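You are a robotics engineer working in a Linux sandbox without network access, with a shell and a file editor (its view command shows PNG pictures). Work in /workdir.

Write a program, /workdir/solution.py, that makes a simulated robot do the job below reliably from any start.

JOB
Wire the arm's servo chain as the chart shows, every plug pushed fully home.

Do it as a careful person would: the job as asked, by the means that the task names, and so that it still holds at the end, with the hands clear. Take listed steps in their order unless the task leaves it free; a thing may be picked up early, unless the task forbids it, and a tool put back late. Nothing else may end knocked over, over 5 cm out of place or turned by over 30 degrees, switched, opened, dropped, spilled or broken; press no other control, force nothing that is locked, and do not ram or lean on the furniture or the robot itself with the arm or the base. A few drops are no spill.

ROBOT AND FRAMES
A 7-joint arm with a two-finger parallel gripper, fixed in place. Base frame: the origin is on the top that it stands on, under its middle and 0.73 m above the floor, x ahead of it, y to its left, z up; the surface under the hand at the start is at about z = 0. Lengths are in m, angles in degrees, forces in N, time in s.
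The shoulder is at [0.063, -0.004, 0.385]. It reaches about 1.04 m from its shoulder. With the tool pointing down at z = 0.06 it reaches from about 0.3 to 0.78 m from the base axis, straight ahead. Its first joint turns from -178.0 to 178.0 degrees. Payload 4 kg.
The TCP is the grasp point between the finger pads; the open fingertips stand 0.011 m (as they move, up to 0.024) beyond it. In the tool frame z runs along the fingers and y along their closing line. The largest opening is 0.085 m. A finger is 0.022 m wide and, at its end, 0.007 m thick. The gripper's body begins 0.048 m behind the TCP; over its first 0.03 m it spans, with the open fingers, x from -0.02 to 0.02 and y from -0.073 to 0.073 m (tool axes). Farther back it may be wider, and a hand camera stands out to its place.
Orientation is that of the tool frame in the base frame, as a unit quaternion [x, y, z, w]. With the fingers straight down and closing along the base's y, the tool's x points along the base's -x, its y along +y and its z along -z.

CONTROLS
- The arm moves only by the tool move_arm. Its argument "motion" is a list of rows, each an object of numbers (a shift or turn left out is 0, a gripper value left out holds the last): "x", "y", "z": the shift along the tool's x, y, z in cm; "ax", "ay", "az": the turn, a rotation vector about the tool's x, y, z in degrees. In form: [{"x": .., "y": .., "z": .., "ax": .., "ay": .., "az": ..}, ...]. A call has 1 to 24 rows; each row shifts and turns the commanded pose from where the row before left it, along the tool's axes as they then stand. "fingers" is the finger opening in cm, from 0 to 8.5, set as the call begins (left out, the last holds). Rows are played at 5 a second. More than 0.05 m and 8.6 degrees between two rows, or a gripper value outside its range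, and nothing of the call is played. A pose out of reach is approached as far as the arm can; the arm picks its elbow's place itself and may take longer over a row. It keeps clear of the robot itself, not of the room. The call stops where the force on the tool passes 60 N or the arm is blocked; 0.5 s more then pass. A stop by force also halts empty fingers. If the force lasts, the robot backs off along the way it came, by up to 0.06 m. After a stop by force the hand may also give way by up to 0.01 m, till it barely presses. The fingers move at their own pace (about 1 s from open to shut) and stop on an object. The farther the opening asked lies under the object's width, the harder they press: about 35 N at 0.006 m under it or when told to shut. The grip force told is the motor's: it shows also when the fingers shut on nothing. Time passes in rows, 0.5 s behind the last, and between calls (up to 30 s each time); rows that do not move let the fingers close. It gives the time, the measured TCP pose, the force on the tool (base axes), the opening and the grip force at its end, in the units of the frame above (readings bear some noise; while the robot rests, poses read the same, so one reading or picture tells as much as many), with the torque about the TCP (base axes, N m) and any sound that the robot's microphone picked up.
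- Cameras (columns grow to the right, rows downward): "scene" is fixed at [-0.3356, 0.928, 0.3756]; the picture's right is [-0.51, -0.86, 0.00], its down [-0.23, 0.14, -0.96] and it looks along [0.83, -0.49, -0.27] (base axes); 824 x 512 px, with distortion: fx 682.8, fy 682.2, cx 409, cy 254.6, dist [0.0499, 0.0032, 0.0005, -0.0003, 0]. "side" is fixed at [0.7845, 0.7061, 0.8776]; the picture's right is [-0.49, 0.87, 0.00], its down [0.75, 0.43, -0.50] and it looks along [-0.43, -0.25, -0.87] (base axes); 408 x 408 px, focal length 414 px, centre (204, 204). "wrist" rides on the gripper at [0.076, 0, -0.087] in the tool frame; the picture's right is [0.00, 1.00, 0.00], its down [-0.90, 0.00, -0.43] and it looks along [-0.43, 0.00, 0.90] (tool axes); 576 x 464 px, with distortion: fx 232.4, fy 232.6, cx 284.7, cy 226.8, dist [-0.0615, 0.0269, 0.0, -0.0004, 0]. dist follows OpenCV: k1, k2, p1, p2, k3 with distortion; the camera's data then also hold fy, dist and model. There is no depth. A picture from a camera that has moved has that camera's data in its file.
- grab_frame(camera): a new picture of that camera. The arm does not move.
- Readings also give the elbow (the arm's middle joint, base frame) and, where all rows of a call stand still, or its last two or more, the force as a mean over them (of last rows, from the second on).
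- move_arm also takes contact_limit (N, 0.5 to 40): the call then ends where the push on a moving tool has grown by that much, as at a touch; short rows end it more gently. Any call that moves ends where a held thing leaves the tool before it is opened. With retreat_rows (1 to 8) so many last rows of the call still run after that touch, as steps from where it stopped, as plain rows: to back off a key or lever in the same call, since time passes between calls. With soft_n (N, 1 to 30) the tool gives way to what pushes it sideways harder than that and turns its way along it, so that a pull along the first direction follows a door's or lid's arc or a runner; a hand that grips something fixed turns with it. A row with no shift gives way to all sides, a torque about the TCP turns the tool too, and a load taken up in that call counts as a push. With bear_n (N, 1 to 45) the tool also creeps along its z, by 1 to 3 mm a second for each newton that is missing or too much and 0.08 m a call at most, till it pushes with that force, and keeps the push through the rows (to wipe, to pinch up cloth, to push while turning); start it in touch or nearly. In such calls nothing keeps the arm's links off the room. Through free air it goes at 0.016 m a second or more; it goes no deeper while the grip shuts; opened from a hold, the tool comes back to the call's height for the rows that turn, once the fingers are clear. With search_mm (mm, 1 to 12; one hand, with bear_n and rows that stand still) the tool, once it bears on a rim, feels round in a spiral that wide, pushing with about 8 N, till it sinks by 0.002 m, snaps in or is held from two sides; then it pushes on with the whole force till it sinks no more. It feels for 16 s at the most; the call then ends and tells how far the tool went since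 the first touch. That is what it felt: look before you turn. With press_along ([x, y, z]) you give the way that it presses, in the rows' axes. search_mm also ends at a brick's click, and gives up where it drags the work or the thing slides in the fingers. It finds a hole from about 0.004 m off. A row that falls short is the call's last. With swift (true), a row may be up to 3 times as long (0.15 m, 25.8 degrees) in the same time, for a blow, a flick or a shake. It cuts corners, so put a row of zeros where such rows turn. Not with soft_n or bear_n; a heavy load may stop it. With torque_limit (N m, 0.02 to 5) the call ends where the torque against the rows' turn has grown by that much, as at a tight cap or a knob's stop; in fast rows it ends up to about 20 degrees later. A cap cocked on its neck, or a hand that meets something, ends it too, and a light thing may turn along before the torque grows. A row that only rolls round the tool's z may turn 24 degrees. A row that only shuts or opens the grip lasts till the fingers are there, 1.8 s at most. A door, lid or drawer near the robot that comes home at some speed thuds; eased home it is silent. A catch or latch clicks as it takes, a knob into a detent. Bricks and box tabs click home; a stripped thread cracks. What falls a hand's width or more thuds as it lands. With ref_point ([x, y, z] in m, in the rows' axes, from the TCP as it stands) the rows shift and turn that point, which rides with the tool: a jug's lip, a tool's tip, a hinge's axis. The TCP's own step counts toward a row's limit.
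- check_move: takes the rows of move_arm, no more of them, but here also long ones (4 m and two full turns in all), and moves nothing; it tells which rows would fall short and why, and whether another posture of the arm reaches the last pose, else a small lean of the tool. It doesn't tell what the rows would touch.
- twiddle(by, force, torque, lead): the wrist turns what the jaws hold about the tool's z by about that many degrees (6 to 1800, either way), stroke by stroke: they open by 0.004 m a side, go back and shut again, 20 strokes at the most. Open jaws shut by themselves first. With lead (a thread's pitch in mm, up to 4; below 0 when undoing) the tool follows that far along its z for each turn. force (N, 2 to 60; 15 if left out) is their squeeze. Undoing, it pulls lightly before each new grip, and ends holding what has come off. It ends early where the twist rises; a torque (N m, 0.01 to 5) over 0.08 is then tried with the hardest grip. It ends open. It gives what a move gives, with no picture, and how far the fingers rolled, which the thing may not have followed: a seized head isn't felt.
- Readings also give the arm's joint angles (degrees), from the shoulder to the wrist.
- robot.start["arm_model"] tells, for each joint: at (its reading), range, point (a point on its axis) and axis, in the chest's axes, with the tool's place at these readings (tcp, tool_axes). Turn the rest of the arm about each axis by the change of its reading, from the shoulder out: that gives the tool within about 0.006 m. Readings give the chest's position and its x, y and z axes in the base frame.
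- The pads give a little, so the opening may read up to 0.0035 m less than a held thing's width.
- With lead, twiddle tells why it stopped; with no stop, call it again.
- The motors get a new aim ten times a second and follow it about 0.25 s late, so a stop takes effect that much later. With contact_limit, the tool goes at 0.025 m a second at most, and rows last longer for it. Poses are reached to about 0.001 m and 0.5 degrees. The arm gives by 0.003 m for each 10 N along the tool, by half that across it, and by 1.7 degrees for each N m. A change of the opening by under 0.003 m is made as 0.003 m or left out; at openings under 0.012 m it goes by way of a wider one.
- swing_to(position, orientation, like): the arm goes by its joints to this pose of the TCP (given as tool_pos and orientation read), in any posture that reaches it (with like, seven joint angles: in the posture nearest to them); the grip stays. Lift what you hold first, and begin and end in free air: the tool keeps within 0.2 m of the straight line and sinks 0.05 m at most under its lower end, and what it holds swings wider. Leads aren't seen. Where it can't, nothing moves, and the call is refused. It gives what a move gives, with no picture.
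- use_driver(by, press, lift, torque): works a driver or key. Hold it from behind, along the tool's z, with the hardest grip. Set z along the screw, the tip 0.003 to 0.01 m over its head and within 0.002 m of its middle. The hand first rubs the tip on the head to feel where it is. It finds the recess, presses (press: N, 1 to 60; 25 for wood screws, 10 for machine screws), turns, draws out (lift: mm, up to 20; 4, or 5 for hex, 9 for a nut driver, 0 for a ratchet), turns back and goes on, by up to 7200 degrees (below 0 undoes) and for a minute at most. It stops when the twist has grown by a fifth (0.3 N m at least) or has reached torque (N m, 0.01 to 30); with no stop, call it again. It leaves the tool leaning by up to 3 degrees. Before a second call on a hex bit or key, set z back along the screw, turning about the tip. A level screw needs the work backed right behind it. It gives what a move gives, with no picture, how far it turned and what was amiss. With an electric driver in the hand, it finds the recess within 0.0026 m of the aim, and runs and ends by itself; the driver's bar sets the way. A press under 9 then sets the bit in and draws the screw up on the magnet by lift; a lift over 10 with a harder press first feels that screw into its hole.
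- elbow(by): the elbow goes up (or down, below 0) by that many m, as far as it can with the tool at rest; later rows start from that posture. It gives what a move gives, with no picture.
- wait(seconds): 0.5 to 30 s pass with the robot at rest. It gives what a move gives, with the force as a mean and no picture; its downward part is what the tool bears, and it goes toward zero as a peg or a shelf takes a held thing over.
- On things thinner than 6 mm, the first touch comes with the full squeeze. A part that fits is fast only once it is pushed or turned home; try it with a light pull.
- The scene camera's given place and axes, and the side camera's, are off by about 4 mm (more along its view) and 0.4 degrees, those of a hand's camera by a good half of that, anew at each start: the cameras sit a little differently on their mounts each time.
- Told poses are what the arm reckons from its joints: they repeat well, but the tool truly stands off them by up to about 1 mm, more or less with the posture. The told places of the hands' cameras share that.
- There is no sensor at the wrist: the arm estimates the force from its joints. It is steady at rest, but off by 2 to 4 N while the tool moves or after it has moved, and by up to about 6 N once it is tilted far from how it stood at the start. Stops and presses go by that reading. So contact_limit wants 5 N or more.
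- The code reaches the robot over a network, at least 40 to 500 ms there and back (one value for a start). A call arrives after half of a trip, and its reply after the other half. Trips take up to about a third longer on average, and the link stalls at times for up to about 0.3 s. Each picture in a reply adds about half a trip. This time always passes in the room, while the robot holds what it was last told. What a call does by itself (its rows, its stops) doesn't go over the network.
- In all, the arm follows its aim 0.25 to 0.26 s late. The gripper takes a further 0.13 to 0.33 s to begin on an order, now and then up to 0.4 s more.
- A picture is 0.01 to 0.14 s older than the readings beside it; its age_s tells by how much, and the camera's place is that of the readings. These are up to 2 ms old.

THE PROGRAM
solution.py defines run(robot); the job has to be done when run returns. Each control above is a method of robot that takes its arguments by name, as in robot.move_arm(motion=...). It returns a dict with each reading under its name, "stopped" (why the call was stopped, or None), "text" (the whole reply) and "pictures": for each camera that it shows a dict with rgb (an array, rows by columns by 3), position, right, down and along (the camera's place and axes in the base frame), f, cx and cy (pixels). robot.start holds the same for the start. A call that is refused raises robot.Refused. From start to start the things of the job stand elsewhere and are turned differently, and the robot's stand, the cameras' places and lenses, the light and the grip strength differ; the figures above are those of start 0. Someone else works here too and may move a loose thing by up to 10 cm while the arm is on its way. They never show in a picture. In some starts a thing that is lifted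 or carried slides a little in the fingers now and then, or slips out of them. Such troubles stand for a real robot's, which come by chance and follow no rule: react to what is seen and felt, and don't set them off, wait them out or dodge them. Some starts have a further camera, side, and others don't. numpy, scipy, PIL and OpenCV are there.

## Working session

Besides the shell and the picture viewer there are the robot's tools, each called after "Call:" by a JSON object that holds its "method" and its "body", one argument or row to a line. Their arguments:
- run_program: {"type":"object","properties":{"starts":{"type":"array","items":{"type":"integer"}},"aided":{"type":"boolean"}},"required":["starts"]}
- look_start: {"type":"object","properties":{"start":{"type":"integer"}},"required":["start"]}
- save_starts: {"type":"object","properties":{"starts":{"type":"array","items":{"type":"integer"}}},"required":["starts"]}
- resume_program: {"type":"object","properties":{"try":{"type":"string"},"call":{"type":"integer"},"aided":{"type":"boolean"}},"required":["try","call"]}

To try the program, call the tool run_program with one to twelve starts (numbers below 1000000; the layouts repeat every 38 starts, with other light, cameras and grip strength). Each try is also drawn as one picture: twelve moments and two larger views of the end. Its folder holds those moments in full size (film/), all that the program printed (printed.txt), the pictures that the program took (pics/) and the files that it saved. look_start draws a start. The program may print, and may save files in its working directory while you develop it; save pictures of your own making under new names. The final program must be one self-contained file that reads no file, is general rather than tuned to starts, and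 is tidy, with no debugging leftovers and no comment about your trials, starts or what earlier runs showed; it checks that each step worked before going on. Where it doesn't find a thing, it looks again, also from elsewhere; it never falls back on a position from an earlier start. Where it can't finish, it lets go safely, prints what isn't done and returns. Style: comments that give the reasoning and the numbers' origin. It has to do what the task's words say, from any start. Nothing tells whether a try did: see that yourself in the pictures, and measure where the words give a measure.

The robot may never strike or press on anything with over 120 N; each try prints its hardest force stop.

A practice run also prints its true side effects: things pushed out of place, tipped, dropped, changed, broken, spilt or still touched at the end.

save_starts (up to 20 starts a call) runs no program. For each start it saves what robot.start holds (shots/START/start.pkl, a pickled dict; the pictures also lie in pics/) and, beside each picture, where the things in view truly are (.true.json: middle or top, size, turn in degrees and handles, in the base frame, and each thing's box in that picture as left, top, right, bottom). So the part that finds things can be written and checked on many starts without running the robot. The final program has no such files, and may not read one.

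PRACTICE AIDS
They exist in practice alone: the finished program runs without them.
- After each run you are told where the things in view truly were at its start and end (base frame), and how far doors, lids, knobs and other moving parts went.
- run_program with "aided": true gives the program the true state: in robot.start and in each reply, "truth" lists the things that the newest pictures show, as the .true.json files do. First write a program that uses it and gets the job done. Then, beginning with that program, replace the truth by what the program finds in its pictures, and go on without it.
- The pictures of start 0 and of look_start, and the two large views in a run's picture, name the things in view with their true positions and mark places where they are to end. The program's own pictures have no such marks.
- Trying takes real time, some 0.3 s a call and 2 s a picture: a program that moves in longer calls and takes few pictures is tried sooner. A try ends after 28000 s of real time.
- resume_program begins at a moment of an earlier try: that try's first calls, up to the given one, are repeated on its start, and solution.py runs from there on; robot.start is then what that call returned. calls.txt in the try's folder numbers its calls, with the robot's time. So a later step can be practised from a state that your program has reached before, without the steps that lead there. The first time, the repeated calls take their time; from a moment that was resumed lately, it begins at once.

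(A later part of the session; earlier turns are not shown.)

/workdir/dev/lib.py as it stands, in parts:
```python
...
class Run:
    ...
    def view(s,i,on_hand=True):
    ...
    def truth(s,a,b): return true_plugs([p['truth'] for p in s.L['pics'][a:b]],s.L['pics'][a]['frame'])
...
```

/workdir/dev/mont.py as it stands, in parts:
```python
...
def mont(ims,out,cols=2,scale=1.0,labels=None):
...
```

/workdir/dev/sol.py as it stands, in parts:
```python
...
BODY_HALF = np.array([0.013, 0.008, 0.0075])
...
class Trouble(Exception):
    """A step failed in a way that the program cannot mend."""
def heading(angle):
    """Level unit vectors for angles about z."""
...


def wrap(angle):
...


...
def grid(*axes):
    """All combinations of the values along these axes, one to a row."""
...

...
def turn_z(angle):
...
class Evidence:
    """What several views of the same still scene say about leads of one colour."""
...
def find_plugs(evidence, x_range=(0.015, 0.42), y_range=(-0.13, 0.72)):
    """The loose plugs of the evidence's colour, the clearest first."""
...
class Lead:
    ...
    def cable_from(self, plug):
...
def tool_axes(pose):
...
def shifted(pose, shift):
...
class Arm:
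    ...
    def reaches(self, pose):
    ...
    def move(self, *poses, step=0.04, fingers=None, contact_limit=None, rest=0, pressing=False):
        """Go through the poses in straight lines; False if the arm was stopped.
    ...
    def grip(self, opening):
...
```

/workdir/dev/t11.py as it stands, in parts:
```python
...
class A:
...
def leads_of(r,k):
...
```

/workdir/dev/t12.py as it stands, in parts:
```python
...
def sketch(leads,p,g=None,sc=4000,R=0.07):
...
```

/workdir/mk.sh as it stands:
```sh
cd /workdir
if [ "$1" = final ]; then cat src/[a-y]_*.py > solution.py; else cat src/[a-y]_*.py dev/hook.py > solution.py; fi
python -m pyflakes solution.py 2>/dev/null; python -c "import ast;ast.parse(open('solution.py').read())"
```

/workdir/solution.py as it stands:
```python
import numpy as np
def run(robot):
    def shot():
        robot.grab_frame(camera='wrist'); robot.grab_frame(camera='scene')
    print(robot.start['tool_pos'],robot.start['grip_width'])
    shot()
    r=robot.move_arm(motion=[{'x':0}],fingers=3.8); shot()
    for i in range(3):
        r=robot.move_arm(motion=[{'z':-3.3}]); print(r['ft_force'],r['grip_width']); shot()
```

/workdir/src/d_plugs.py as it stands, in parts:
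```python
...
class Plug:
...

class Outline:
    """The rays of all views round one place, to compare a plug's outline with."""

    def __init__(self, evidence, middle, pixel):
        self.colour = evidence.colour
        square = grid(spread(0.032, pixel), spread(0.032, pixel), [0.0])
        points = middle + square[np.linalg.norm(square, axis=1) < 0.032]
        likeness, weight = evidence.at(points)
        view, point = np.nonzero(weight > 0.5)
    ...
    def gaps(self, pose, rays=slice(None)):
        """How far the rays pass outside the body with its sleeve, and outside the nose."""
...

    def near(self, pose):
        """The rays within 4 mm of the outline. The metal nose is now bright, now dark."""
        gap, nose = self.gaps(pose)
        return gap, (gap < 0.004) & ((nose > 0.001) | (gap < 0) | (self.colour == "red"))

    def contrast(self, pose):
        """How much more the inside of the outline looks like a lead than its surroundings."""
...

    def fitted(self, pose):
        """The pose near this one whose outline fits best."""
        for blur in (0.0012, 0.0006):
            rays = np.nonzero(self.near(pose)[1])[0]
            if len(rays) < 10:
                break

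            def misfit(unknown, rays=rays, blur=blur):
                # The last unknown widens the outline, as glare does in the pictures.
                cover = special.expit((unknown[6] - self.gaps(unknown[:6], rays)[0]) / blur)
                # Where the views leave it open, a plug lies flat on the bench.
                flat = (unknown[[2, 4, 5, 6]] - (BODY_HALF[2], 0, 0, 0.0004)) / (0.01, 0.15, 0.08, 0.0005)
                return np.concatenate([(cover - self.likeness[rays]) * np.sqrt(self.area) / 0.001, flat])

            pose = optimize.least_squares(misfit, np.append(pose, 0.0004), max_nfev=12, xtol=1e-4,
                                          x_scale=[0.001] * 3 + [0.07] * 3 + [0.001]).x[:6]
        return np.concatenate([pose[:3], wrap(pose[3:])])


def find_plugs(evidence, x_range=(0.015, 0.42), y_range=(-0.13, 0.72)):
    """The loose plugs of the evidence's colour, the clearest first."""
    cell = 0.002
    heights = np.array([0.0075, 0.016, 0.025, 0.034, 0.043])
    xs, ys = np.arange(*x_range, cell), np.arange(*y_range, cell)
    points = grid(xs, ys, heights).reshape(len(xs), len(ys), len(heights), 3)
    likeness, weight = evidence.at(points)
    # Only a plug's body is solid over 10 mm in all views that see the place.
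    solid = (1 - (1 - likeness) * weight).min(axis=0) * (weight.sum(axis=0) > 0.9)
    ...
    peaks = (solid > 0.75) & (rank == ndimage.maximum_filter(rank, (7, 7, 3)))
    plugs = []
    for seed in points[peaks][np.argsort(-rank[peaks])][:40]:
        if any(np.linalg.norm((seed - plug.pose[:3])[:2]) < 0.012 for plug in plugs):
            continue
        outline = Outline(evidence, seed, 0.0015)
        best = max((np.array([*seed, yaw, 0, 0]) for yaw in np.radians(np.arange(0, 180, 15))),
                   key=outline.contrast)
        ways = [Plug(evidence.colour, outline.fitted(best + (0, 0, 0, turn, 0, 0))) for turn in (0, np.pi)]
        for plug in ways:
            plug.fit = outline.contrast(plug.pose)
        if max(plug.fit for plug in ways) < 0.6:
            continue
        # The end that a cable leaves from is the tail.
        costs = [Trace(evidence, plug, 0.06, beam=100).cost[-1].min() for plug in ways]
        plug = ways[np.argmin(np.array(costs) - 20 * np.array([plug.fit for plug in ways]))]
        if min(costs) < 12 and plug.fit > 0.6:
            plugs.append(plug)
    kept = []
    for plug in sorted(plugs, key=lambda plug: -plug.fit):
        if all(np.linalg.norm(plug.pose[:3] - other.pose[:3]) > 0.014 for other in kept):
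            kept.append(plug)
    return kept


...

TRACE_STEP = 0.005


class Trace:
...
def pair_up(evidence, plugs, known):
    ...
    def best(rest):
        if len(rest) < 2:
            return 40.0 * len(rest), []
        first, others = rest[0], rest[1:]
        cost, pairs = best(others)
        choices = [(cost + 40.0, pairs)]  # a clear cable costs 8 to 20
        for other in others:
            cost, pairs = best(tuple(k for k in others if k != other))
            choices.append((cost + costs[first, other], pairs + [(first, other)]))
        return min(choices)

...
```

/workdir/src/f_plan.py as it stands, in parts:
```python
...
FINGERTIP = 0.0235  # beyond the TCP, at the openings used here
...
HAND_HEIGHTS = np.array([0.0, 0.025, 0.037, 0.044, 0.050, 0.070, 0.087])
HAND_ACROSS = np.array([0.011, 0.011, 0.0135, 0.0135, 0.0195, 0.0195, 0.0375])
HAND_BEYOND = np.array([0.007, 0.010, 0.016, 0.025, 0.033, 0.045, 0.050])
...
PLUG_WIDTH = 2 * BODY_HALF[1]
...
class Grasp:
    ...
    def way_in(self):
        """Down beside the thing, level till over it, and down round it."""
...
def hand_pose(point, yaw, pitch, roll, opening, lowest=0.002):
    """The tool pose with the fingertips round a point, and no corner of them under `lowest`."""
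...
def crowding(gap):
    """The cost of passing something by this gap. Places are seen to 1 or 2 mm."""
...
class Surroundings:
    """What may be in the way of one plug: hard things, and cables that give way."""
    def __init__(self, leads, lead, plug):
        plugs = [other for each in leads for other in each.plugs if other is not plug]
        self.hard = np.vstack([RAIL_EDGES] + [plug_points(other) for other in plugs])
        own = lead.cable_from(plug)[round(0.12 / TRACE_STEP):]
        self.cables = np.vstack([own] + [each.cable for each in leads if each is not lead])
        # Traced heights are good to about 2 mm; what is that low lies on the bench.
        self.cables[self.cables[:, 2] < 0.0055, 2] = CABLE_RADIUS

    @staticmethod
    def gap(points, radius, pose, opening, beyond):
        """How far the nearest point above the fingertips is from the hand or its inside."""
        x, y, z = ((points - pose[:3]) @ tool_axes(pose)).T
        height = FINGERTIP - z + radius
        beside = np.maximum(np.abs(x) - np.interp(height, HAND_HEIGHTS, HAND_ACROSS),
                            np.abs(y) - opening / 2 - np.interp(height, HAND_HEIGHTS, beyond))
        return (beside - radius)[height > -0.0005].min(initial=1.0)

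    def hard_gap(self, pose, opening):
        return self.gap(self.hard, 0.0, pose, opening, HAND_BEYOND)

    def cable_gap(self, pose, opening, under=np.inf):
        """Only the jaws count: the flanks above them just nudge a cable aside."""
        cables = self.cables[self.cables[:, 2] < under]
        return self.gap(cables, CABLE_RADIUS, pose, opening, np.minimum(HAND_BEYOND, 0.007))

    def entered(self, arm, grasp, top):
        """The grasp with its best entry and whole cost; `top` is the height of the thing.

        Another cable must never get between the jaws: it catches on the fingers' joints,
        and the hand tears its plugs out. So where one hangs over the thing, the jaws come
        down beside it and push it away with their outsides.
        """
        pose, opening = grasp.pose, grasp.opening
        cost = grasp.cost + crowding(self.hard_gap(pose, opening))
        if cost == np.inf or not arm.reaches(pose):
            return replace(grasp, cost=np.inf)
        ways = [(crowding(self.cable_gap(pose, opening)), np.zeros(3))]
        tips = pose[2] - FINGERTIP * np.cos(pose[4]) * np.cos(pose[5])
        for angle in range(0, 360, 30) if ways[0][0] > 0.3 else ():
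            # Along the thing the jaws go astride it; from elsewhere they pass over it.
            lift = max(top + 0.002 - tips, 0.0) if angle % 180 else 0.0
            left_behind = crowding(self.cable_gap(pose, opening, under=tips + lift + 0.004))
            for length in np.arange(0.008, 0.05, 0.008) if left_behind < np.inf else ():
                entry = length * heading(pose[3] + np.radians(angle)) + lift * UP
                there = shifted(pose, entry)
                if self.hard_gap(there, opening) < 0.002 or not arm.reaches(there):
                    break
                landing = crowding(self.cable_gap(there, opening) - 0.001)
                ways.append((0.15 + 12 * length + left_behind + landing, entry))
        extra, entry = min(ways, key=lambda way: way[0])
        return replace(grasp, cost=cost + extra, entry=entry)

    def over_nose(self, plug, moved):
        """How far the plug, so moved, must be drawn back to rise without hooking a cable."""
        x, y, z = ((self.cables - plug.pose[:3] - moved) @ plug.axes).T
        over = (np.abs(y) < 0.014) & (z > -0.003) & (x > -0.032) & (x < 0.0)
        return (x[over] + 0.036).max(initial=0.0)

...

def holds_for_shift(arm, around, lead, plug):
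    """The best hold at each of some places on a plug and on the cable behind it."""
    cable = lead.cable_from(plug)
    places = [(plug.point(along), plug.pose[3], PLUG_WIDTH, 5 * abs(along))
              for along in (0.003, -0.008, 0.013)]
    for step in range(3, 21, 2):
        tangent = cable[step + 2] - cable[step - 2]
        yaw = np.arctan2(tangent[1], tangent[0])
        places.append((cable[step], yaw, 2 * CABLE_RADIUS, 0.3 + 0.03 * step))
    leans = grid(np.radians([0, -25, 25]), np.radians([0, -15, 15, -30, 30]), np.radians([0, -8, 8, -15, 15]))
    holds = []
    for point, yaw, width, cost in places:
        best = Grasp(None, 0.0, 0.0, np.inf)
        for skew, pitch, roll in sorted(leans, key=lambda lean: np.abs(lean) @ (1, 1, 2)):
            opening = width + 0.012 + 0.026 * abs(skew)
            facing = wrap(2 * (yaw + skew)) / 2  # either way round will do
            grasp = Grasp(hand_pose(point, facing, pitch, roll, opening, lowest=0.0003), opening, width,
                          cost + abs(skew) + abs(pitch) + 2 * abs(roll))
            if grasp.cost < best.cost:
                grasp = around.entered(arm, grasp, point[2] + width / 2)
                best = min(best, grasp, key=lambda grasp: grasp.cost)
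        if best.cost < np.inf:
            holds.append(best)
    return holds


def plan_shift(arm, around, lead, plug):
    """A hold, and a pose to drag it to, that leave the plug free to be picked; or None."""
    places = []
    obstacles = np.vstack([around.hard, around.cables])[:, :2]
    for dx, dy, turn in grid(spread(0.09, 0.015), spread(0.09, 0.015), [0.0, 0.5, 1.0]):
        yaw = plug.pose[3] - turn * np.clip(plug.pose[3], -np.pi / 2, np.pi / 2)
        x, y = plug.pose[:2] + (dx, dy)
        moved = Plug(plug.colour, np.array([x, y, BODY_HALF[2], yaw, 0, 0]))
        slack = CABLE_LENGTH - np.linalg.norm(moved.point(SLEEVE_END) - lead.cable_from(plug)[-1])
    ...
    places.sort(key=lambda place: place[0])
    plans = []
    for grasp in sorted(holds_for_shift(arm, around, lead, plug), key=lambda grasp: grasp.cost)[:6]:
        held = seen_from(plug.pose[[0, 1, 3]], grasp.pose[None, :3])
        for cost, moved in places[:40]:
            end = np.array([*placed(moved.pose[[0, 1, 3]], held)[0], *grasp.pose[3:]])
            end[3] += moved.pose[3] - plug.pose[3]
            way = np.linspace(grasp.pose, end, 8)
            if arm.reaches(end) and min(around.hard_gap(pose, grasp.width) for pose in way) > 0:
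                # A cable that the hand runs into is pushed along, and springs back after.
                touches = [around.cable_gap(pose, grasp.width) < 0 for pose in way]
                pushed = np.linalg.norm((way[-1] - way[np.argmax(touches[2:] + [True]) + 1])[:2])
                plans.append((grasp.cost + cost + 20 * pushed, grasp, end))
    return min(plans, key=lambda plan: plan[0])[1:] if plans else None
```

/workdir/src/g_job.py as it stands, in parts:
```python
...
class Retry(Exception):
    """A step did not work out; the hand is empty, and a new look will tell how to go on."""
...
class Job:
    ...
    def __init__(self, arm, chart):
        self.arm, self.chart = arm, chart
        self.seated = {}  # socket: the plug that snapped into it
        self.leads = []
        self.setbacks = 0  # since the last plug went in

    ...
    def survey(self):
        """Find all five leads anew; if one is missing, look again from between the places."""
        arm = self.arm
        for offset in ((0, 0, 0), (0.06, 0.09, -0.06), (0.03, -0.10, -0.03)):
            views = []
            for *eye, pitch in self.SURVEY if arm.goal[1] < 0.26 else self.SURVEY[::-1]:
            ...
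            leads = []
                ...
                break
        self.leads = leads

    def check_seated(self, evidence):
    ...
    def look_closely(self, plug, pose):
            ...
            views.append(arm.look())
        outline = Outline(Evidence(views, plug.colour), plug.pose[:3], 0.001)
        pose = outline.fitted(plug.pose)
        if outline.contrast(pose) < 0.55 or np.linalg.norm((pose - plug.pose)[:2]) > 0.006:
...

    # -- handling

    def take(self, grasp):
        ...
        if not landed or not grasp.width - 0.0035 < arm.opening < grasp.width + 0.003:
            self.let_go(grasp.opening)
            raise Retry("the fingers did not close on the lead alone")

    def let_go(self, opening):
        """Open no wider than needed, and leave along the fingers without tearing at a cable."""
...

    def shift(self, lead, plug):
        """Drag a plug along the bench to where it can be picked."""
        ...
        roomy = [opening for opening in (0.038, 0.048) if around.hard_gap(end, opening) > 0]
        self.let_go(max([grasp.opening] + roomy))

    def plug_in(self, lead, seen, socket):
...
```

View /workdir/m.png

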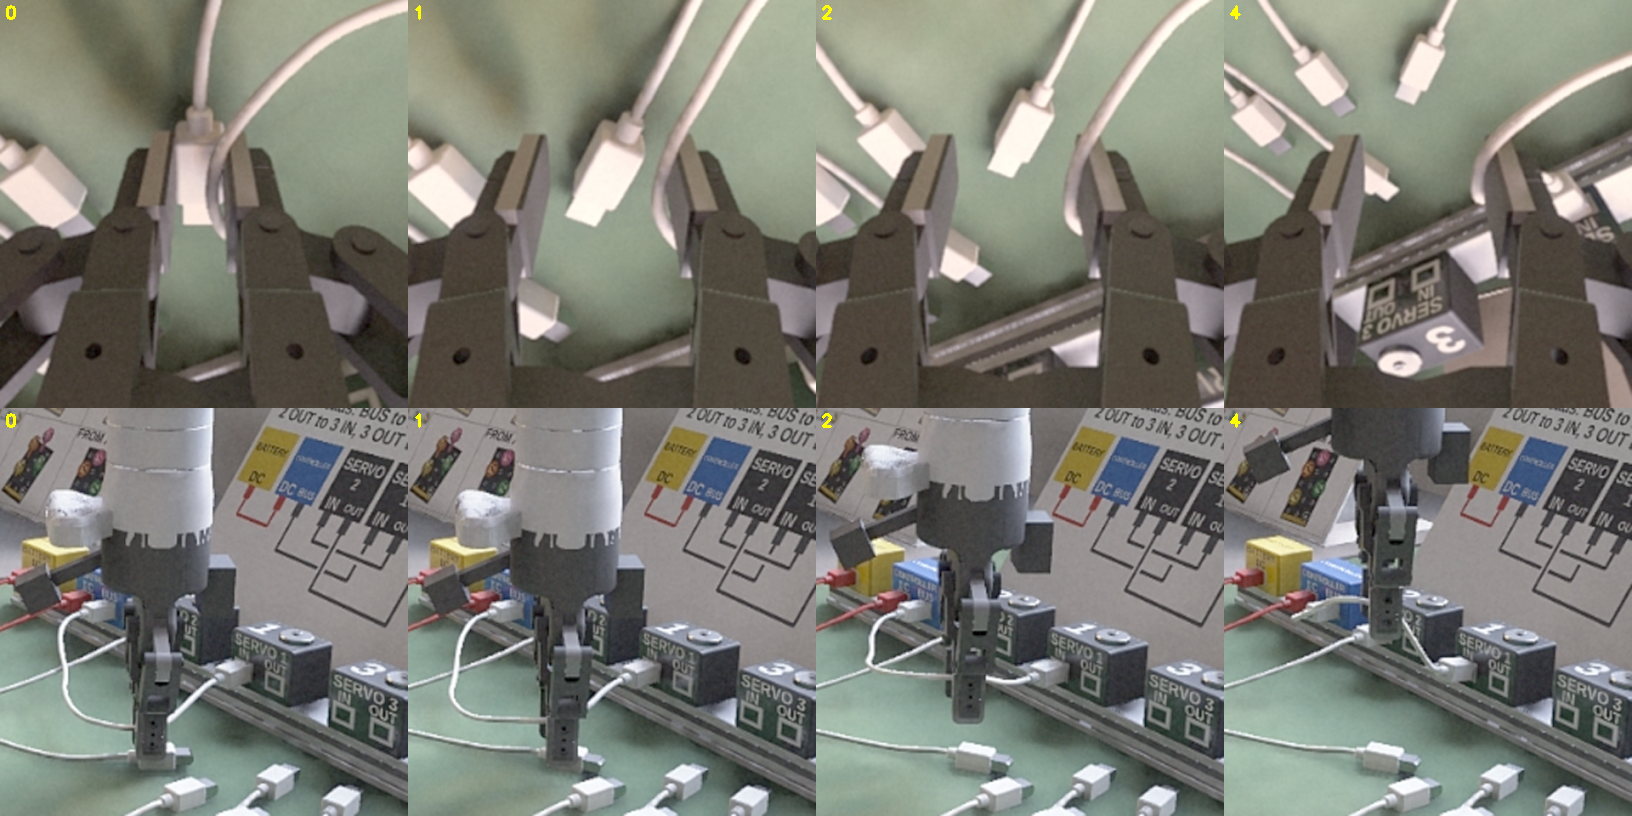

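```bash
cd /workdir; python - <<'E'
p='src/f_plan.py'; s=open(p).read()
a=s.index("    @staticmethod\n    def gap("); b=s.index("    def over_nose")
s=s[:a]+'''    def hard_gap(self, pose, opening):
        """How far the nearest hard thing above the fingertips is from the hand."""
        x, y, z = ((self.hard - pose[:3]) @ tool_axes(pose)).T
        height = FINGERTIP - z
        beside = np.maximum(np.abs(x) - np.interp(height, HAND_HEIGHTS, HAND_ACROSS),
                            np.abs(y) - opening / 2 - np.interp(height, HAND_HEIGHTS, HAND_BEYOND))
        return beside[height > -0.0005].min(initial=1.0)

    def cable_gap(self, pose, opening, under=np.inf, astride=np.inf):
        """The same for the jaws and the cables `under` a height.

        The flanks above the jaws only nudge a cable aside. Cables higher than `astride`
        may run between the jaws.
        """
        cables = self.cables[self.cables[:, 2] < under]
        x, y, z = ((cables - pose[:3]) @ tool_axes(pose)).T
        across = np.abs(y) - opening / 2 - HAND_BEYOND[0]
        across = np.where(cables[:, 2] > astride, np.maximum(across, opening / 2 - np.abs(y)), across)
        beside = np.maximum(np.abs(x) - HAND_ACROSS[0], across) - CABLE_RADIUS
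        return beside[z - CABLE_RADIUS < FINGERTIP + 0.0005].min(initial=1.0)

    def entered(self, arm, grasp, top, astride=False):
        """The grasp with its best entry and whole cost; `top` is the height of the thing.

        Where another cable hangs over the thing, the jaws come down beside that cable and
        push it away with their outsides. For a mere shift they may also go astride it.
        """
        pose, opening = grasp.pose, grasp.opening
        cost = grasp.cost + crowding(self.hard_gap(pose, opening))
        if cost == np.inf or not arm.reaches(pose):
            return replace(grasp, cost=np.inf)
        ways = [(crowding(self.cable_gap(pose, opening)), np.zeros(3))]
        if astride:
            ways.append((0.3 + crowding(self.cable_gap(pose, opening, astride=top - 0.002)), np.zeros(3)))
        tips = pose[2] - FINGERTIP * np.cos(pose[4]) * np.cos(pose[5])
        for angle in range(0, 360, 30) if min(way[0] for way in ways) > 0.3 else ():
            # Along the thing the jaws slide low; from elsewhere they pass over it.
            lift = max(top + 0.002 - tips, 0.0) if angle % 180 else 0.0
            left_behind = crowding(self.cable_gap(pose, opening, under=tips + lift + 0.004))
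            for length in np.arange(0.008, 0.045, 0.008) if left_behind < np.inf else ():
                entry = length * heading(pose[3] + np.radians(angle)) + lift * UP
                there = shifted(pose, entry)
                if self.hard_gap(there, opening) < 0.002 or not arm.reaches(there):
                    break
                landing = crowding(self.cable_gap(there, opening) - 0.001)
                ways.append((0.15 + 12 * length + left_behind + landing, entry))
        extra, entry = min(ways, key=lambda way: way[0])
        return replace(grasp, cost=cost + extra, entry=entry)

'''+s[b:]
a=s.index("def holds_for_shift"); b=s.index("def plan_shift")
s=s[:a]+'''def holds_for_shift(arm, around, lead, plug):
    """The best hold at each of some places on a plug and on the cable behind it."""
    cable = lead.cable_from(plug)
    places = [(plug.point(along), plug.pose[3], PLUG_WIDTH, 5 * abs(along))
              for along in (0.003, -0.008, 0.013)]
    for step in range(3, 21, 2):
        tangent = cable[step + 2] - cable[step - 2]
        yaw = np.arctan2(tangent[1], tangent[0])
        places.append((cable[step], yaw, 2 * CABLE_RADIUS, 0.3 + 0.05 * step))
    # Skew, pitch, roll, and the room between the jaws beside the thing.
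    styles = grid(np.radians([0, -25, 25]), np.radians([0, -15, 15, -30, 30]),
                  np.radians([0, -8, 8, -15, 15]), [0.009, 0.016, 0.028])
    costs = np.abs(styles - (0, 0, 0, 0.016)) @ (1, 1, 2, 10)
    holds = []
    for point, yaw, width, cost in places:
        best = Grasp(None, 0.0, 0.0, np.inf)
        for (skew, pitch, roll, room), extra in zip(styles[np.argsort(costs)], np.sort(costs)):
            if cost + extra < best.cost:
                opening = width + room + 0.026 * abs(skew)
                facing = wrap(2 * (yaw + skew)) / 2  # either way round will do
                pose = hand_pose(point, facing, pitch, roll, opening, lowest=0.0003)
                grasp = around.entered(arm, Grasp(pose, opening, width, cost + extra),
                                       point[2] + max(width / 2, 0.005), astride=True)
                best = min(best, grasp, key=lambda grasp: grasp.cost)
        if best.cost < np.inf:
            holds.append(best)
    return holds


'''+s[b:]
a=s.index("                # A cable that the hand runs into"); b=s.index("    return min(plans")
s=s[:a]+'''                # A high cable that the hand pushes along springs back over the plug; a low one cannot.
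                touches = [around.cable_gap(pose, grasp.width, under=0.018) < 0 for pose in way[2:]]
                pushed = np.linalg.norm((way[-1] - way[np.argmax(touches + [True]) + 1])[:2])
                plans.append((grasp.cost + cost + 20 * pushed, grasp, end))
'''+s[b:]
open(p,'w').write(s)

p='src/g_job.py'; s=open(p).read()
a=s.index("    def let_go"); b=s.index("    def shift(")
s=s[:a]+'''    def let_go(self, opening, *way_out):
        """Open no wider than needed, go this way, and then leave along the fingers.

        A cable that is bent round a finger clings to it and would tear its plugs out.
        If the hand feels one, it gives way to its pull till the cable falls off.
        """
        arm = self.arm
        arm.grip(opening)
        arm.move(*way_out, contact_limit=self.GUARD)
        low = arm.goal
        for _ in range(4):
            idle = arm.force
            if arm.move(shifted(low, (low[2] - 0.19) * tool_axes(low)[:, 2]), contact_limit=self.GUARD):
                return
            pull = (arm.force - idle) * (1, 1, 0)
            low = shifted(low, 0.03 * pull / max(np.linalg.norm(pull), 1.0))
            low[[0, 2]] = np.maximum(low[[0, 2]], (0.05, 0.05))
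            arm.move(low, contact_limit=self.GUARD)
        raise Trouble("the hand is caught in a cable")

'''+s[b:]
s=s.replace('''        self.let_go(max([grasp.opening] + roomy))
''','''        # Back the same way, just over the plug, so that any cable pushed along lies slack again.
        way_back = [self.arm.goal, grasp.pose, grasp.way_in[0]]
        self.let_go(max([grasp.opening] + roomy), *(shifted(pose, 0.017 * UP) for pose in way_back))
''')
s=s.replace('''            self.let_go(grasp.opening)
            raise Retry("the fingers did not''','''            self.let_go(grasp.opening, shifted(arm.goal, 0.017 * UP), shifted(way[0], 0.017 * UP))
            raise Retry("the fingers did not''')
open(p,'w').write(s)
E
cd dev; cat > t13.py <<'E'
from t12 import *
ims=[]
for name,k,xy in (('012_start0',5,(74,288)),('012_start1',4,(82,301)),('012_start1',4,(68,286)),('012_start4',5,(102,297)),('012_start1',6,(84,303)),('012_start1',8,(114,304))):
    r=Run(name); leads=leads_of(r,k)
    l,p=min(((l,p) for l in leads for p in l.plugs),key=lambda a:np.linalg.norm(a[1].pose[:2]*1e3-xy))
    ar=Surroundings(leads,l,p); t=time.time(); pl=plan_shift(A(),ar,l,p)
    im=sketch(leads,p,pl[0] if pl else None,sc=2200,R=0.1)
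    if pl:
        g,e=pl; print(name,k,'c%.2f o%.0f w%.0f'%(g.cost,g.opening*1e3,g.width*1e3),np.round(np.degrees(g.pose[3:])),np.round((e-g.pose)[:2]*1e3),round(np.degrees(e[3])),'%.1fs'%(time.time()-t))
        px=lambda q:(int((.1-(q[1]-p.pose[1]))*2200),int((.1-(q[0]-p.pose[0]))*2200))
        cv2.arrowedLine(im,px(g.pose),px(e),(0,150,0),2)
    ims.append(im)
mont(ims,'/workdir/m.png',3,1.0,list('abcdef'))
E
python t13.py
```

```text
012_start0 5 c0.32 o32 w16 [-31.   0.   0.] [30. 30.] -31 0.9s
012_start1 4 c0.45 o20 w4 [-24.   0.   0.] [60.  0.] -24 0.5s
012_start1 4 c1.80 o32 w4 [-47.   0.   0.] [ 6. -3.] -23 1.7s
012_start4 5 c0.40 o32 w16 [7. 0. 0.] [30. 45.] 3 1.0s
012_start1 6 c0.93 o13 w4 [-26.   0.   0.] [15. 60.] -26 1.1s
012_start1 8 c1.24 o25 w16 [-55.   0.  15.] [-30.  85.] -27 2.3s
```

View /workdir/m.png

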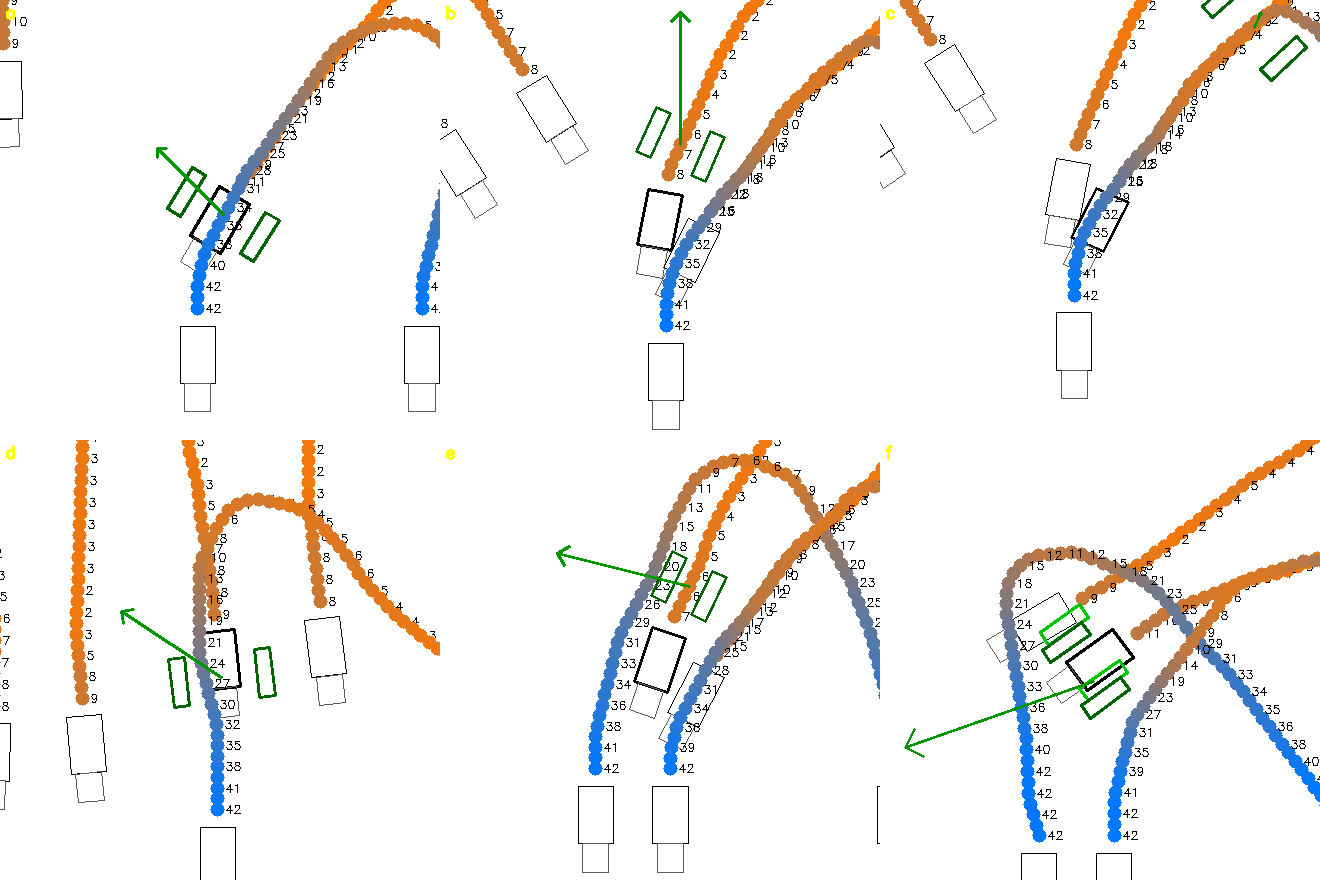

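```bash
cd /workdir; python - <<'E'
p='src/f_plan.py'; s=open(p).read()
s=s.replace('''            if arm.reaches(end) and min(around.hard_gap(pose, grasp.width) for pose in way) > 0:
''','''            if (arm.reaches(end) and np.linalg.norm((end - grasp.pose)[:2]) > 0.02
                    and min(around.hard_gap(pose, grasp.width) for pose in way) > 0):
''')
open(p,'w').write(s)
E
cd dev; cat > t14.py <<'E'
from lib import *
from multiprocessing import Pool
SET=[('012_start0',k) for k in (4,5,6,7,8,10)]+[('012_start1',k) for k in (3,4,5,6,7,8,9,10,11,12)]+[('012_start4',k) for k in (3,7)]+[('012_start28',k) for k in (3,5,6,7)]
def one(a):
    name,k=a; r=Run(name); a,b=r.surveys[k]['pics']; views=[r.view(i) for i in range(a,a+5)]
    ev=Evidence(views,'white'); t0=time.process_time(); F=find_plugs(ev); t0=time.process_time()-t0
    T=[t for t in r.truth(a,a+5) if t[0]=='white']; out=[]; errs=[]
    for t in T:
        if t[1][0]<0.02 and t[1][2]>0.035: continue
        f=min(F,key=lambda p:np.linalg.norm(p.pose[:3]-t[1])); d=(f.pose[:3]-t[1])*1e3; dy=np.degrees(wrap(2*(f.pose[3]-t[2]))/2)
        if np.linalg.norm(d)>9: out.append('MISS(%.0f,%.0f)'%tuple(t[1][:2]*1e3)); continue
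        errs.append([np.hypot(*d[:2]),abs(d[2]),abs(dy)])
        if np.hypot(*d[:2])>2.5 or abs(d[2])>3 or abs(dy)>8 or abs(wrap(f.pose[3]-t[2]))>2: out.append('(%.0f,%.0f):%.0f,%.0f,%.0f,y%.0f f%.2f'%(*t[1][:2]*1e3,*d,np.degrees(wrap(f.pose[3]-t[2])),f.fit))
    for f in F:
        if min(np.linalg.norm(f.pose[:3]-t[1]) for t in T)>0.009 and not(f.pose[0]<0.035 and f.pose[2]>0.035): out.append('FP(%.0f,%.0f,%.0f)f%.2f'%(*f.pose[:3]*1e3,f.fit))
    return name[4:],k,out,errs,t0
if __name__=='__main__':
    R=Pool(2).map(one,SET)
    for n,k,o,e,t in R:
        if o: print(n,k,' '.join(o))
    E=np.vstack([r[3] for r in R]); print(len(E),'mean',E.mean(0).round(2),'p90',np.percentile(E,90,axis=0).round(2),'t %.1f'%np.mean([r[4] for r in R]))
E
OMP_NUM_THREADS=1 python t14.py
```

```text
start0 4 (131,436):2,-2,-2,y-4 f0.65
start0 5 (73,291):1,-3,8,y3 f0.71 (131,436):3,-3,-1,y-3 f0.61
start0 6 (38,143):2,5,4,y-152 f0.89 MISS(47,359) (131,436):2,-2,-2,y-10 f0.69 (41,142):-1,6,3,y-175 f0.89 MISS(32,315) FP(94,734,27)f0.67
start0 7 (41,142):-1,5,2,y-178 f0.78 (32,315):4,-3,1,y-179 f0.89 (131,436):3,-3,-2,y-4 f0.62 FP(244,-121,35)f0.62
start0 8 (38,141):1,5,0,y-171 f0.86 (43,305):4,-4,1,y178 f0.93 (131,436):3,-3,-1,y-3 f0.62
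start0 10 (38,141):2,5,2,y-177 f0.90 (59,298):4,-4,1,y179 f0.92 (131,436):3,-3,-1,y-3 f0.61 FP(226,767,6)f0.80
start1 3 (68,281):2,2,1,y8 f0.66 (92,298):-2,-4,2,y5 f0.62 FP(220,773,1)f0.85 FP(243,-118,39)f0.63
start1 4 (65,287):3,-0,2,y1 f0.65 (84,303):-2,-2,2,y11 f0.69 FP(224,764,8)f0.83 FP(242,-115,42)f0.64
start1 5 (65,287):3,-0,3,y0 f0.68 FP(243,-118,39)f0.63
start1 6 (65,287):3,-0,2,y1 f0.69 FP(221,758,11)f0.86 FP(244,-121,35)f0.61
start1 7 (64,290):1,-1,5,y2 f0.81 FP(244,-117,39)f0.62
start1 8 FP(223,763,9)f0.86 FP(240,-117,40)f0.63
start1 9 MISS(149,301) MISS(161,319) FP(242,-116,41)f0.63
start1 10 MISS(149,301) MISS(161,319) FP(242,-118,39)f0.64
start1 11 MISS(149,301) MISS(161,319) FP(242,-116,41)f0.63
start1 12 MISS(149,301) MISS(161,319) FP(224,762,11)f0.85 FP(242,-116,41)f0.65
start4 3 FP(240,-117,38)f0.64
start4 7 FP(239,-118,38)f0.62
start28 7 FP(221,767,7)f0.76Traceback (most recent call last):
  File "/workdir/dev/t14.py", line 21, in <module>
    E=np.vstack([r[3] for r in R]); print(len(E),'mean',E.mean(0).round(2),'p90',np.percentile(E,90,axis=0).round(2),'t %.1f'%np.mean([r[4] for r in R]))
    return _nx.concatenate(arrs, 0, dtype=dtype, casting=casting)
           ~~~~~~~~~~~~~~~^^^^^^^^^^^^^^^^^^^^^^^^^^^^^^^^^^^^^^^
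ValueError: all the input array dimensions except for the concatenation axis must match exactly, but along dimension 1, the array at index 0 has size 3 and the array at index 14 has size 0
```

```bash
cd /workdir; cp src/d_plugs.py /tmp/d_old.py; python - <<'E'
p='src/d_plugs.py'; s=open(p).read()
a=s.index("    def fitted("); b=s.index("def find_plugs")
s=s[:a]+'''    def fitted(self, pose):
        """The pose near this one whose outline runs along the most edges.

        Where another white thing touches the plug in a view, there is no edge, and that
        stretch pulls neither way.
        """
        unit = np.repeat([0.001, 0.07], 3)
        for blur in (0.0018, 0.001):
            rays = np.nonzero(self.near(pose, 3.5 * blur)[1])[0]
            likeness = self.likeness[rays]

            def misfit(scaled, rays=rays, likeness=likeness, blur=blur):
                gap = (self.gaps(scaled * unit, rays)[0] - GLARE) / blur
                edges = (likeness - 0.5) @ (-gap * np.exp(-gap ** 2 / 2))
                holes = (1 - likeness) @ special.expit(-3 * gap - 3)
                # Where the views leave it open, a plug lies flat on the bench.
                flat = (scaled * unit - (0, 0, BODY_HALF[2], 0, 0, 0))[[2, 4, 5]] / (0.01, 0.15, 0.08)
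                return (holes - edges) * self.area / 0.001 ** 2 + flat @ flat

            pose = unit * optimize.minimize(misfit, pose / unit, method="L-BFGS-B",
                                            options={"maxiter": 12, "eps": 0.01, "ftol": 1e-4}).x
        return np.concatenate([pose[:3], wrap(pose[3:])])


'''+s[b:]
s=s.replace('''    def near(self, pose):
        """The rays within 4 mm of the outline.''','''    def near(self, pose, reach=0.004):
        """The rays within reach of the outline.''').replace("return gap, (gap < 0.004) &","return gap, (gap < reach) &")
s=s.replace("class Outline:","GLARE = 0.0004  # by so much a bright thing looks wider on each side\n\n\nclass Outline:")
open(p,'w').write(s)
E
cd dev; sed -i 's/E=np.vstack(\[r\[3\] for r in R\])/E=np.vstack([r[3] for r in R if r[3]])/; s/and f.pose\[2\]>0.035): out/and f.pose[2]>0.035) and -0.1<f.pose[1]<0.7: out/' t14.py
cat > t15.py <<'E'
from lib import *
from multiprocessing import Pool
def one(name):
    r=Run(name); out=[]; errs=[]
    for e in r.L['ev']:
        if e['kind']!='close': continue
        a,b=e['pics']; o=Outline(Evidence([r.view(i) for i in range(a,b)],e['colour']),e['guess'][:3],0.001); p=o.fitted(e['guess'])
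        t=min(r.truth(a,b),key=lambda t:np.linalg.norm(t[1]-p[:3]))
        if abs(wrap(p[3]-t[2]))>2: continue
        row=[]
        for q in (p,e['pose']):
            d=turn_z(-t[2])@(q[:3]-t[1])*1e3; row+=[*d,np.degrees(wrap(q[3]-t[2]))]
        errs.append(row+[*np.degrees(p[4:]),o.contrast(p)])
        if max(np.abs(row[:3]).max(),np.abs(row[4:7]).max())>2.2 or abs(row[3])>5 or abs(row[7])>5: out.append('%s#%d new %s old %s c%.2f'%(name[4:],a,np.round(row[:4]+[*np.degrees(p[4:])]).astype(int),np.round(row[4:]).astype(int),o.contrast(p)))
    return out,errs
if __name__=='__main__':
    R=Pool(2).map(one,sys.argv[1:])
    for o,e in R:
        for l in o: print(l)
    E=np.vstack([r[1] for r in R]); print(len(E),'mean',E.mean(0).round(1),'\nsd',E.std(0).round(1))
E
export OMP_NUM_THREADS=1; python t14.py; python t15.py 012_start{0,1,4,28} 011_start{4,28}
```

```text
start0 6 (38,143):2,3,4,y-154 f0.91 MISS(47,359) (41,142):-1,4,3,y-177 f0.91 MISS(32,315)
start0 7 (41,142):-0,4,3,y-179 f0.93 (32,315):4,-3,1,y179 f0.89 (131,436):3,-2,-1,y-13 f0.72
start0 8 (38,141):1,4,1,y-178 f0.88 (43,305):4,-4,1,y177 f0.94
start0 10 (38,141):2,4,2,y-179 f0.91 (59,298):4,-4,1,y178 f0.92
start1 9 MISS(161,319)
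start1 11 (161,319):0,-1,3,y1 f0.68
113 mean [0.96 0.7  1.28] p90 [1.53 1.36 2.3 ] t 5.0
start0#16 new [ 1 -1 -2 -1 19 -3] old [ 2  0 -1  0] c0.85
start0#35 new [-1 -1 -3 -2 17 -2] old [ 0 -1 -1  0] c0.97
start0#71 new [ 1 -1  5  0 15 -2] old [ 2 -1  6  0] c0.90
start4#11 new [-1 -2 -4 -2 12 -4] old [-1 -2 -1  0] c0.97
start4#20 new [-1  0 -3 -1 16 -3] old [-1  0 -1  0] c0.97
start28#20 new [ -1   0   0   7 -17 -21] old [ 1  1  2 -3] c0.93
start28#28 new [ -3  -2  -4  -2  18 -10] old [-2 -1 -1 -2] c0.96
start4#74 new [ 0 -1  0 -1  1 -2] old [ 3 -1  3 -4] c0.85
start28#20 new [ -3  -3  -3   6 -12 -15] old [-1 -2 -1 -4] c0.94
start28#36 new [-4 -2 -5 -1 18 -9] old [-3 -2 -1 -1] c0.96
start28#63 new [  0  -1   3  -2  21 -17] old [ 1  0  5 -1] c0.95
start28#90 new [ -2  -3  -3  -4  19 -11] old [-2 -2 -1 -1] c0.96
70 mean [-0.5 -0.6 -0.4 -0.4 -0.  -0.5 -0.2 -0.4 11.4 -3.2  1. ] 
sd [0.9 0.7 1.5 1.6 1.  0.7 1.1 1.  6.7 5.5 0. ]
```

```bash
cd /workdir/dev; python - <<'E'
s=open('t15.py').read()
s=s.replace("        if e['kind']!='close': continue\n","        if e['kind']!='close':\n            last=e['pics'][1]; continue\n")
s=s.replace("for i in range(a,b)],e['colour'])","for i in [a,a+1]+list(range(last-5,last))],e['colour'])")
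open('t15.py','w').write(s)
E
export OMP_NUM_THREADS=1; python t15.py 012_start{0,1,4,28} 011_start{4,28}
```

```text
start0#16 new [  2   0   0   1  15 -14] old [ 2  0 -1  0] c0.88
start0#71 new [ 2 -1  7  1 20 -2] old [ 2 -1  6  0] c0.78
start4#74 new [ 0 -1  0 -1  1 -7] old [ 3 -1  3 -4] c0.86
start28#36 new [-2 -2 -2  1 -4 -9] old [-3 -2 -1 -1] c0.94
start28#63 new [  0  -1   0   2  -8 -13] old [ 1  0  5 -1] c0.94
start28#90 new [  0  -2  -2   1  -5 -11] old [-2 -2 -1 -1] c0.94
70 mean [-0.1 -0.7  0.1  0.3 -0.  -0.5 -0.2 -0.4 -0.7 -3.4  0.9] 
sd [0.7 0.7 1.2 0.9 1.  0.7 1.1 1.  5.3 5.5 0. ]
```

```bash
cd /workdir; python - <<'E'
p='src/d_plugs.py'; s=open(p).read()
a=s.index("    def fitted("); b=s.index("def find_plugs")
s=s[:a]+'''    def fitted(self, pose, flat=False):
        """The pose near this one whose outline runs along the most edges.

        Where another white thing touches the plug in a view, there is no edge, and that
        stretch pulls neither way. With `flat` the plug is taken to lie on the bench.
        """
        free = [0, 1, 3] if flat else list(range(6))
        unit = np.repeat([0.001, 0.07], 3)[free]
        lying = np.array([0, 0, BODY_HALF[2], 0, 0, 0])

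        def posed(scaled):
            whole = lying.copy()
            whole[free] = scaled * unit
            return whole

        scaled = pose[free] / unit
        for blur in (0.0018, 0.001):
            rays = np.nonzero(self.near(posed(scaled), 3.5 * blur)[1])[0]
            likeness = self.likeness[rays]

            def misfit(scaled, rays=rays, likeness=likeness, blur=blur):
                gap = (self.gaps(posed(scaled), rays)[0] - GLARE) / blur
                edges = (likeness - 0.5) @ (-gap * np.exp(-gap ** 2 / 2))
                holes = (1 - likeness) @ special.expit(-3 * gap - 3)
                unusual = (posed(scaled) - lying)[[2, 4, 5]] / (0.01, 0.12, 0.08)
                return (holes - edges) * self.area / 0.001 ** 2 + unusual @ unusual

            scaled = optimize.minimize(misfit, scaled, method="L-BFGS-B",
                                       options={"maxiter": 12, "eps": 0.01, "ftol": 1e-4}).x
        pose = posed(scaled)
        return np.concatenate([pose[:3], wrap(pose[3:])])


'''+s[b:]
open(p,'w').write(s)
E
cd dev; cat > t16.py <<'E'
from lib import *
from multiprocessing import Pool
def one(name):
    r=Run(name); out=[]; errs=[]
    for e in r.L['ev']:
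        if e['kind']!='close':
            last=e['pics'][1]; continue
        a,b=e['pics']; o=Outline(Evidence([r.view(i) for i in [a,a+1]+list(range(last-5,last))],e['colour']),e['guess'][:3],0.001); p=o.fitted(e['guess']); f=o.fitted(p,True)
        t=min(r.truth(a,b),key=lambda t:np.linalg.norm(t[1]-p[:3]))
        d=turn_z(-t[2])@(f[:3]-t[1])*1e3; dc=o.contrast(p)-o.contrast(f)
        if t[1][2]<0.0085: errs.append([*d,np.degrees(wrap(f[3]-t[2])),dc])
        if t[1][2]>0.0085 or abs(dc)>0.03 or np.abs(d[:2]).max()>1.8: out.append('%s#%d z%.0f t%d %s free %.0f p%.0f r%.0f flat %s dc %.2f'%(name[4:],a,t[1][2]*1e3,t[3],t[5],p[2]*1e3,*np.degrees(p[4:]),d.round(),dc))
    return out,errs
if __name__=='__main__':
    R=Pool(2).map(one,sys.argv[1:])
    for o,e in R:
        for l in o: print(l)
    E=np.vstack([r[1] for r in R]); print(len(E),'mean',E.mean(0).round(2),'\nsd',E.std(0).round(2))
E
export OMP_NUM_THREADS=1; python t16.py 012_start{0,1,4,28} 011_start{4,0}
```

```text
start0#16 z8 t90 [0.0, 0.015] free 8 p15 r-14 flat [ 2. -0. -1.] dc 0.01
start0#98 z16 t53 [-0.004, 0.037] free 20 p-37 r6 flat [ 1. -1. -8.] dc 0.28
start0#107 z15 t66 [-0.005, 0.034] free 17 p-25 r-21 flat [-1. -2. -8.] dc 0.21
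start0#114 z13 t69 [-0.005, 0.031] free 16 p-22 r-19 flat [-3. -2. -6.] dc 0.20
start0#123 z10 t77 [-0.003, 0.022] free 11 p-13 r-6 flat [-5. -0. -3.] dc 0.10
72 mean [-0.19 -0.44 -0.5   0.12  0.01] 
sd [0.74 0.55 0.   0.58 0.01]
```

```bash
cd /workdir; python - <<'E'
p='src/d_plugs.py'; s=open(p).read()
s=s.replace('''        return np.concatenate([pose[:3], wrap(pose[3:])])

''','''        return np.concatenate([pose[:3], wrap(pose[3:])])

    def plug_near(self, pose):
        """The plug near this pose. Nearly all lie flat, and so they are fitted best."""
        flat = self.fitted(pose, flat=True)
        if self.contrast(flat) < 0.92:
            free = self.fitted(pose)
            again = self.fitted(free, flat=True)
            flat = max(flat, again, key=self.contrast)
            if self.contrast(free) > self.contrast(flat) + 0.05:
                return Plug(self.colour, free, self.contrast(free))
        return Plug(self.colour, flat, self.contrast(flat))

''',1)
s=s.replace('''        ways = [Plug(evidence.colour, outline.fitted(best + (0, 0, 0, turn, 0, 0))) for turn in (0, np.pi)]
        for plug in ways:
            plug.fit = outline.contrast(plug.pose)
        if max(plug.fit for plug in ways) < 0.6:
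''','''        if outline.contrast(best) < 0.3:
            continue
        ways = [outline.plug_near(best + (0, 0, 0, turn, 0, 0)) for turn in (0, np.pi)]
        if max(plug.fit for plug in ways) < 0.55:
''')
s=s.replace("if min(costs) < 12 and plug.fit > 0.6:","if min(costs) < 12 and plug.fit > 0.55:")
s=s.replace("return 40.0 * len(rest), []","return UNPAIRED * len(rest), []").replace("choices = [(cost + 40.0, pairs)]  # a clear cable costs 8 to 20","choices = [(cost + UNPAIRED, pairs)]")
s=s.replace("TRACE_STEP = 0.005\n","TRACE_STEP = 0.005\nUNPAIRED = 25.0  # the cost of a plug left without a mate; a cable costs 7 to 25\n")
open(p,'w').write(s)
p='src/g_job.py'; s=open(p).read()
a=s.index("        outline = Outline(Evidence(views, plug.colour), plug.pose[:3], 0.001)\n        pose = outline"); b=s.index("    # -- handling")
s=s[:a]+'''        near, both = (Outline(Evidence(some, plug.colour), plug.pose[:3], 0.001)
                      for some in (views, views + self.views))
        found = both.plug_near(plug.pose)
        if near.contrast(found.pose) < 0.5 or np.linalg.norm((found.pose - plug.pose)[:2]) > 0.006:
            raise Retry("the plug is no longer where it was seen")
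        return found

'''+s[b:]
s=s.replace("        self.leads = leads\n","        self.leads, self.views = leads, views\n").replace("        self.leads = []\n","        self.leads, self.views = [], []  # as of the last survey\n")
open(p,'w').write(s)
E
sh mk.sh; cd dev; export OMP_NUM_THREADS=1; python t14.py
```

```text
start0 6 (38,143):2,3,4,y-155 f0.90 MISS(47,359) (41,142):-1,4,3,y-178 f0.90 MISS(32,315)
start0 7 (41,142):-0,4,3,y-179 f0.93 (32,315):4,-3,1,y179 f0.89
start0 8 (38,141):1,4,1,y-178 f0.88 (43,305):4,-4,1,y177 f0.94
start0 10 (38,141):2,4,2,y-179 f0.91 (59,298):4,-4,1,y179 f0.92
start1 3 (68,281):0,1,-1,y9 f0.66
start1 9 MISS(161,319)
113 mean [0.92 0.62 0.94] p90 [1.46 0.5  1.44] t 6.5
```

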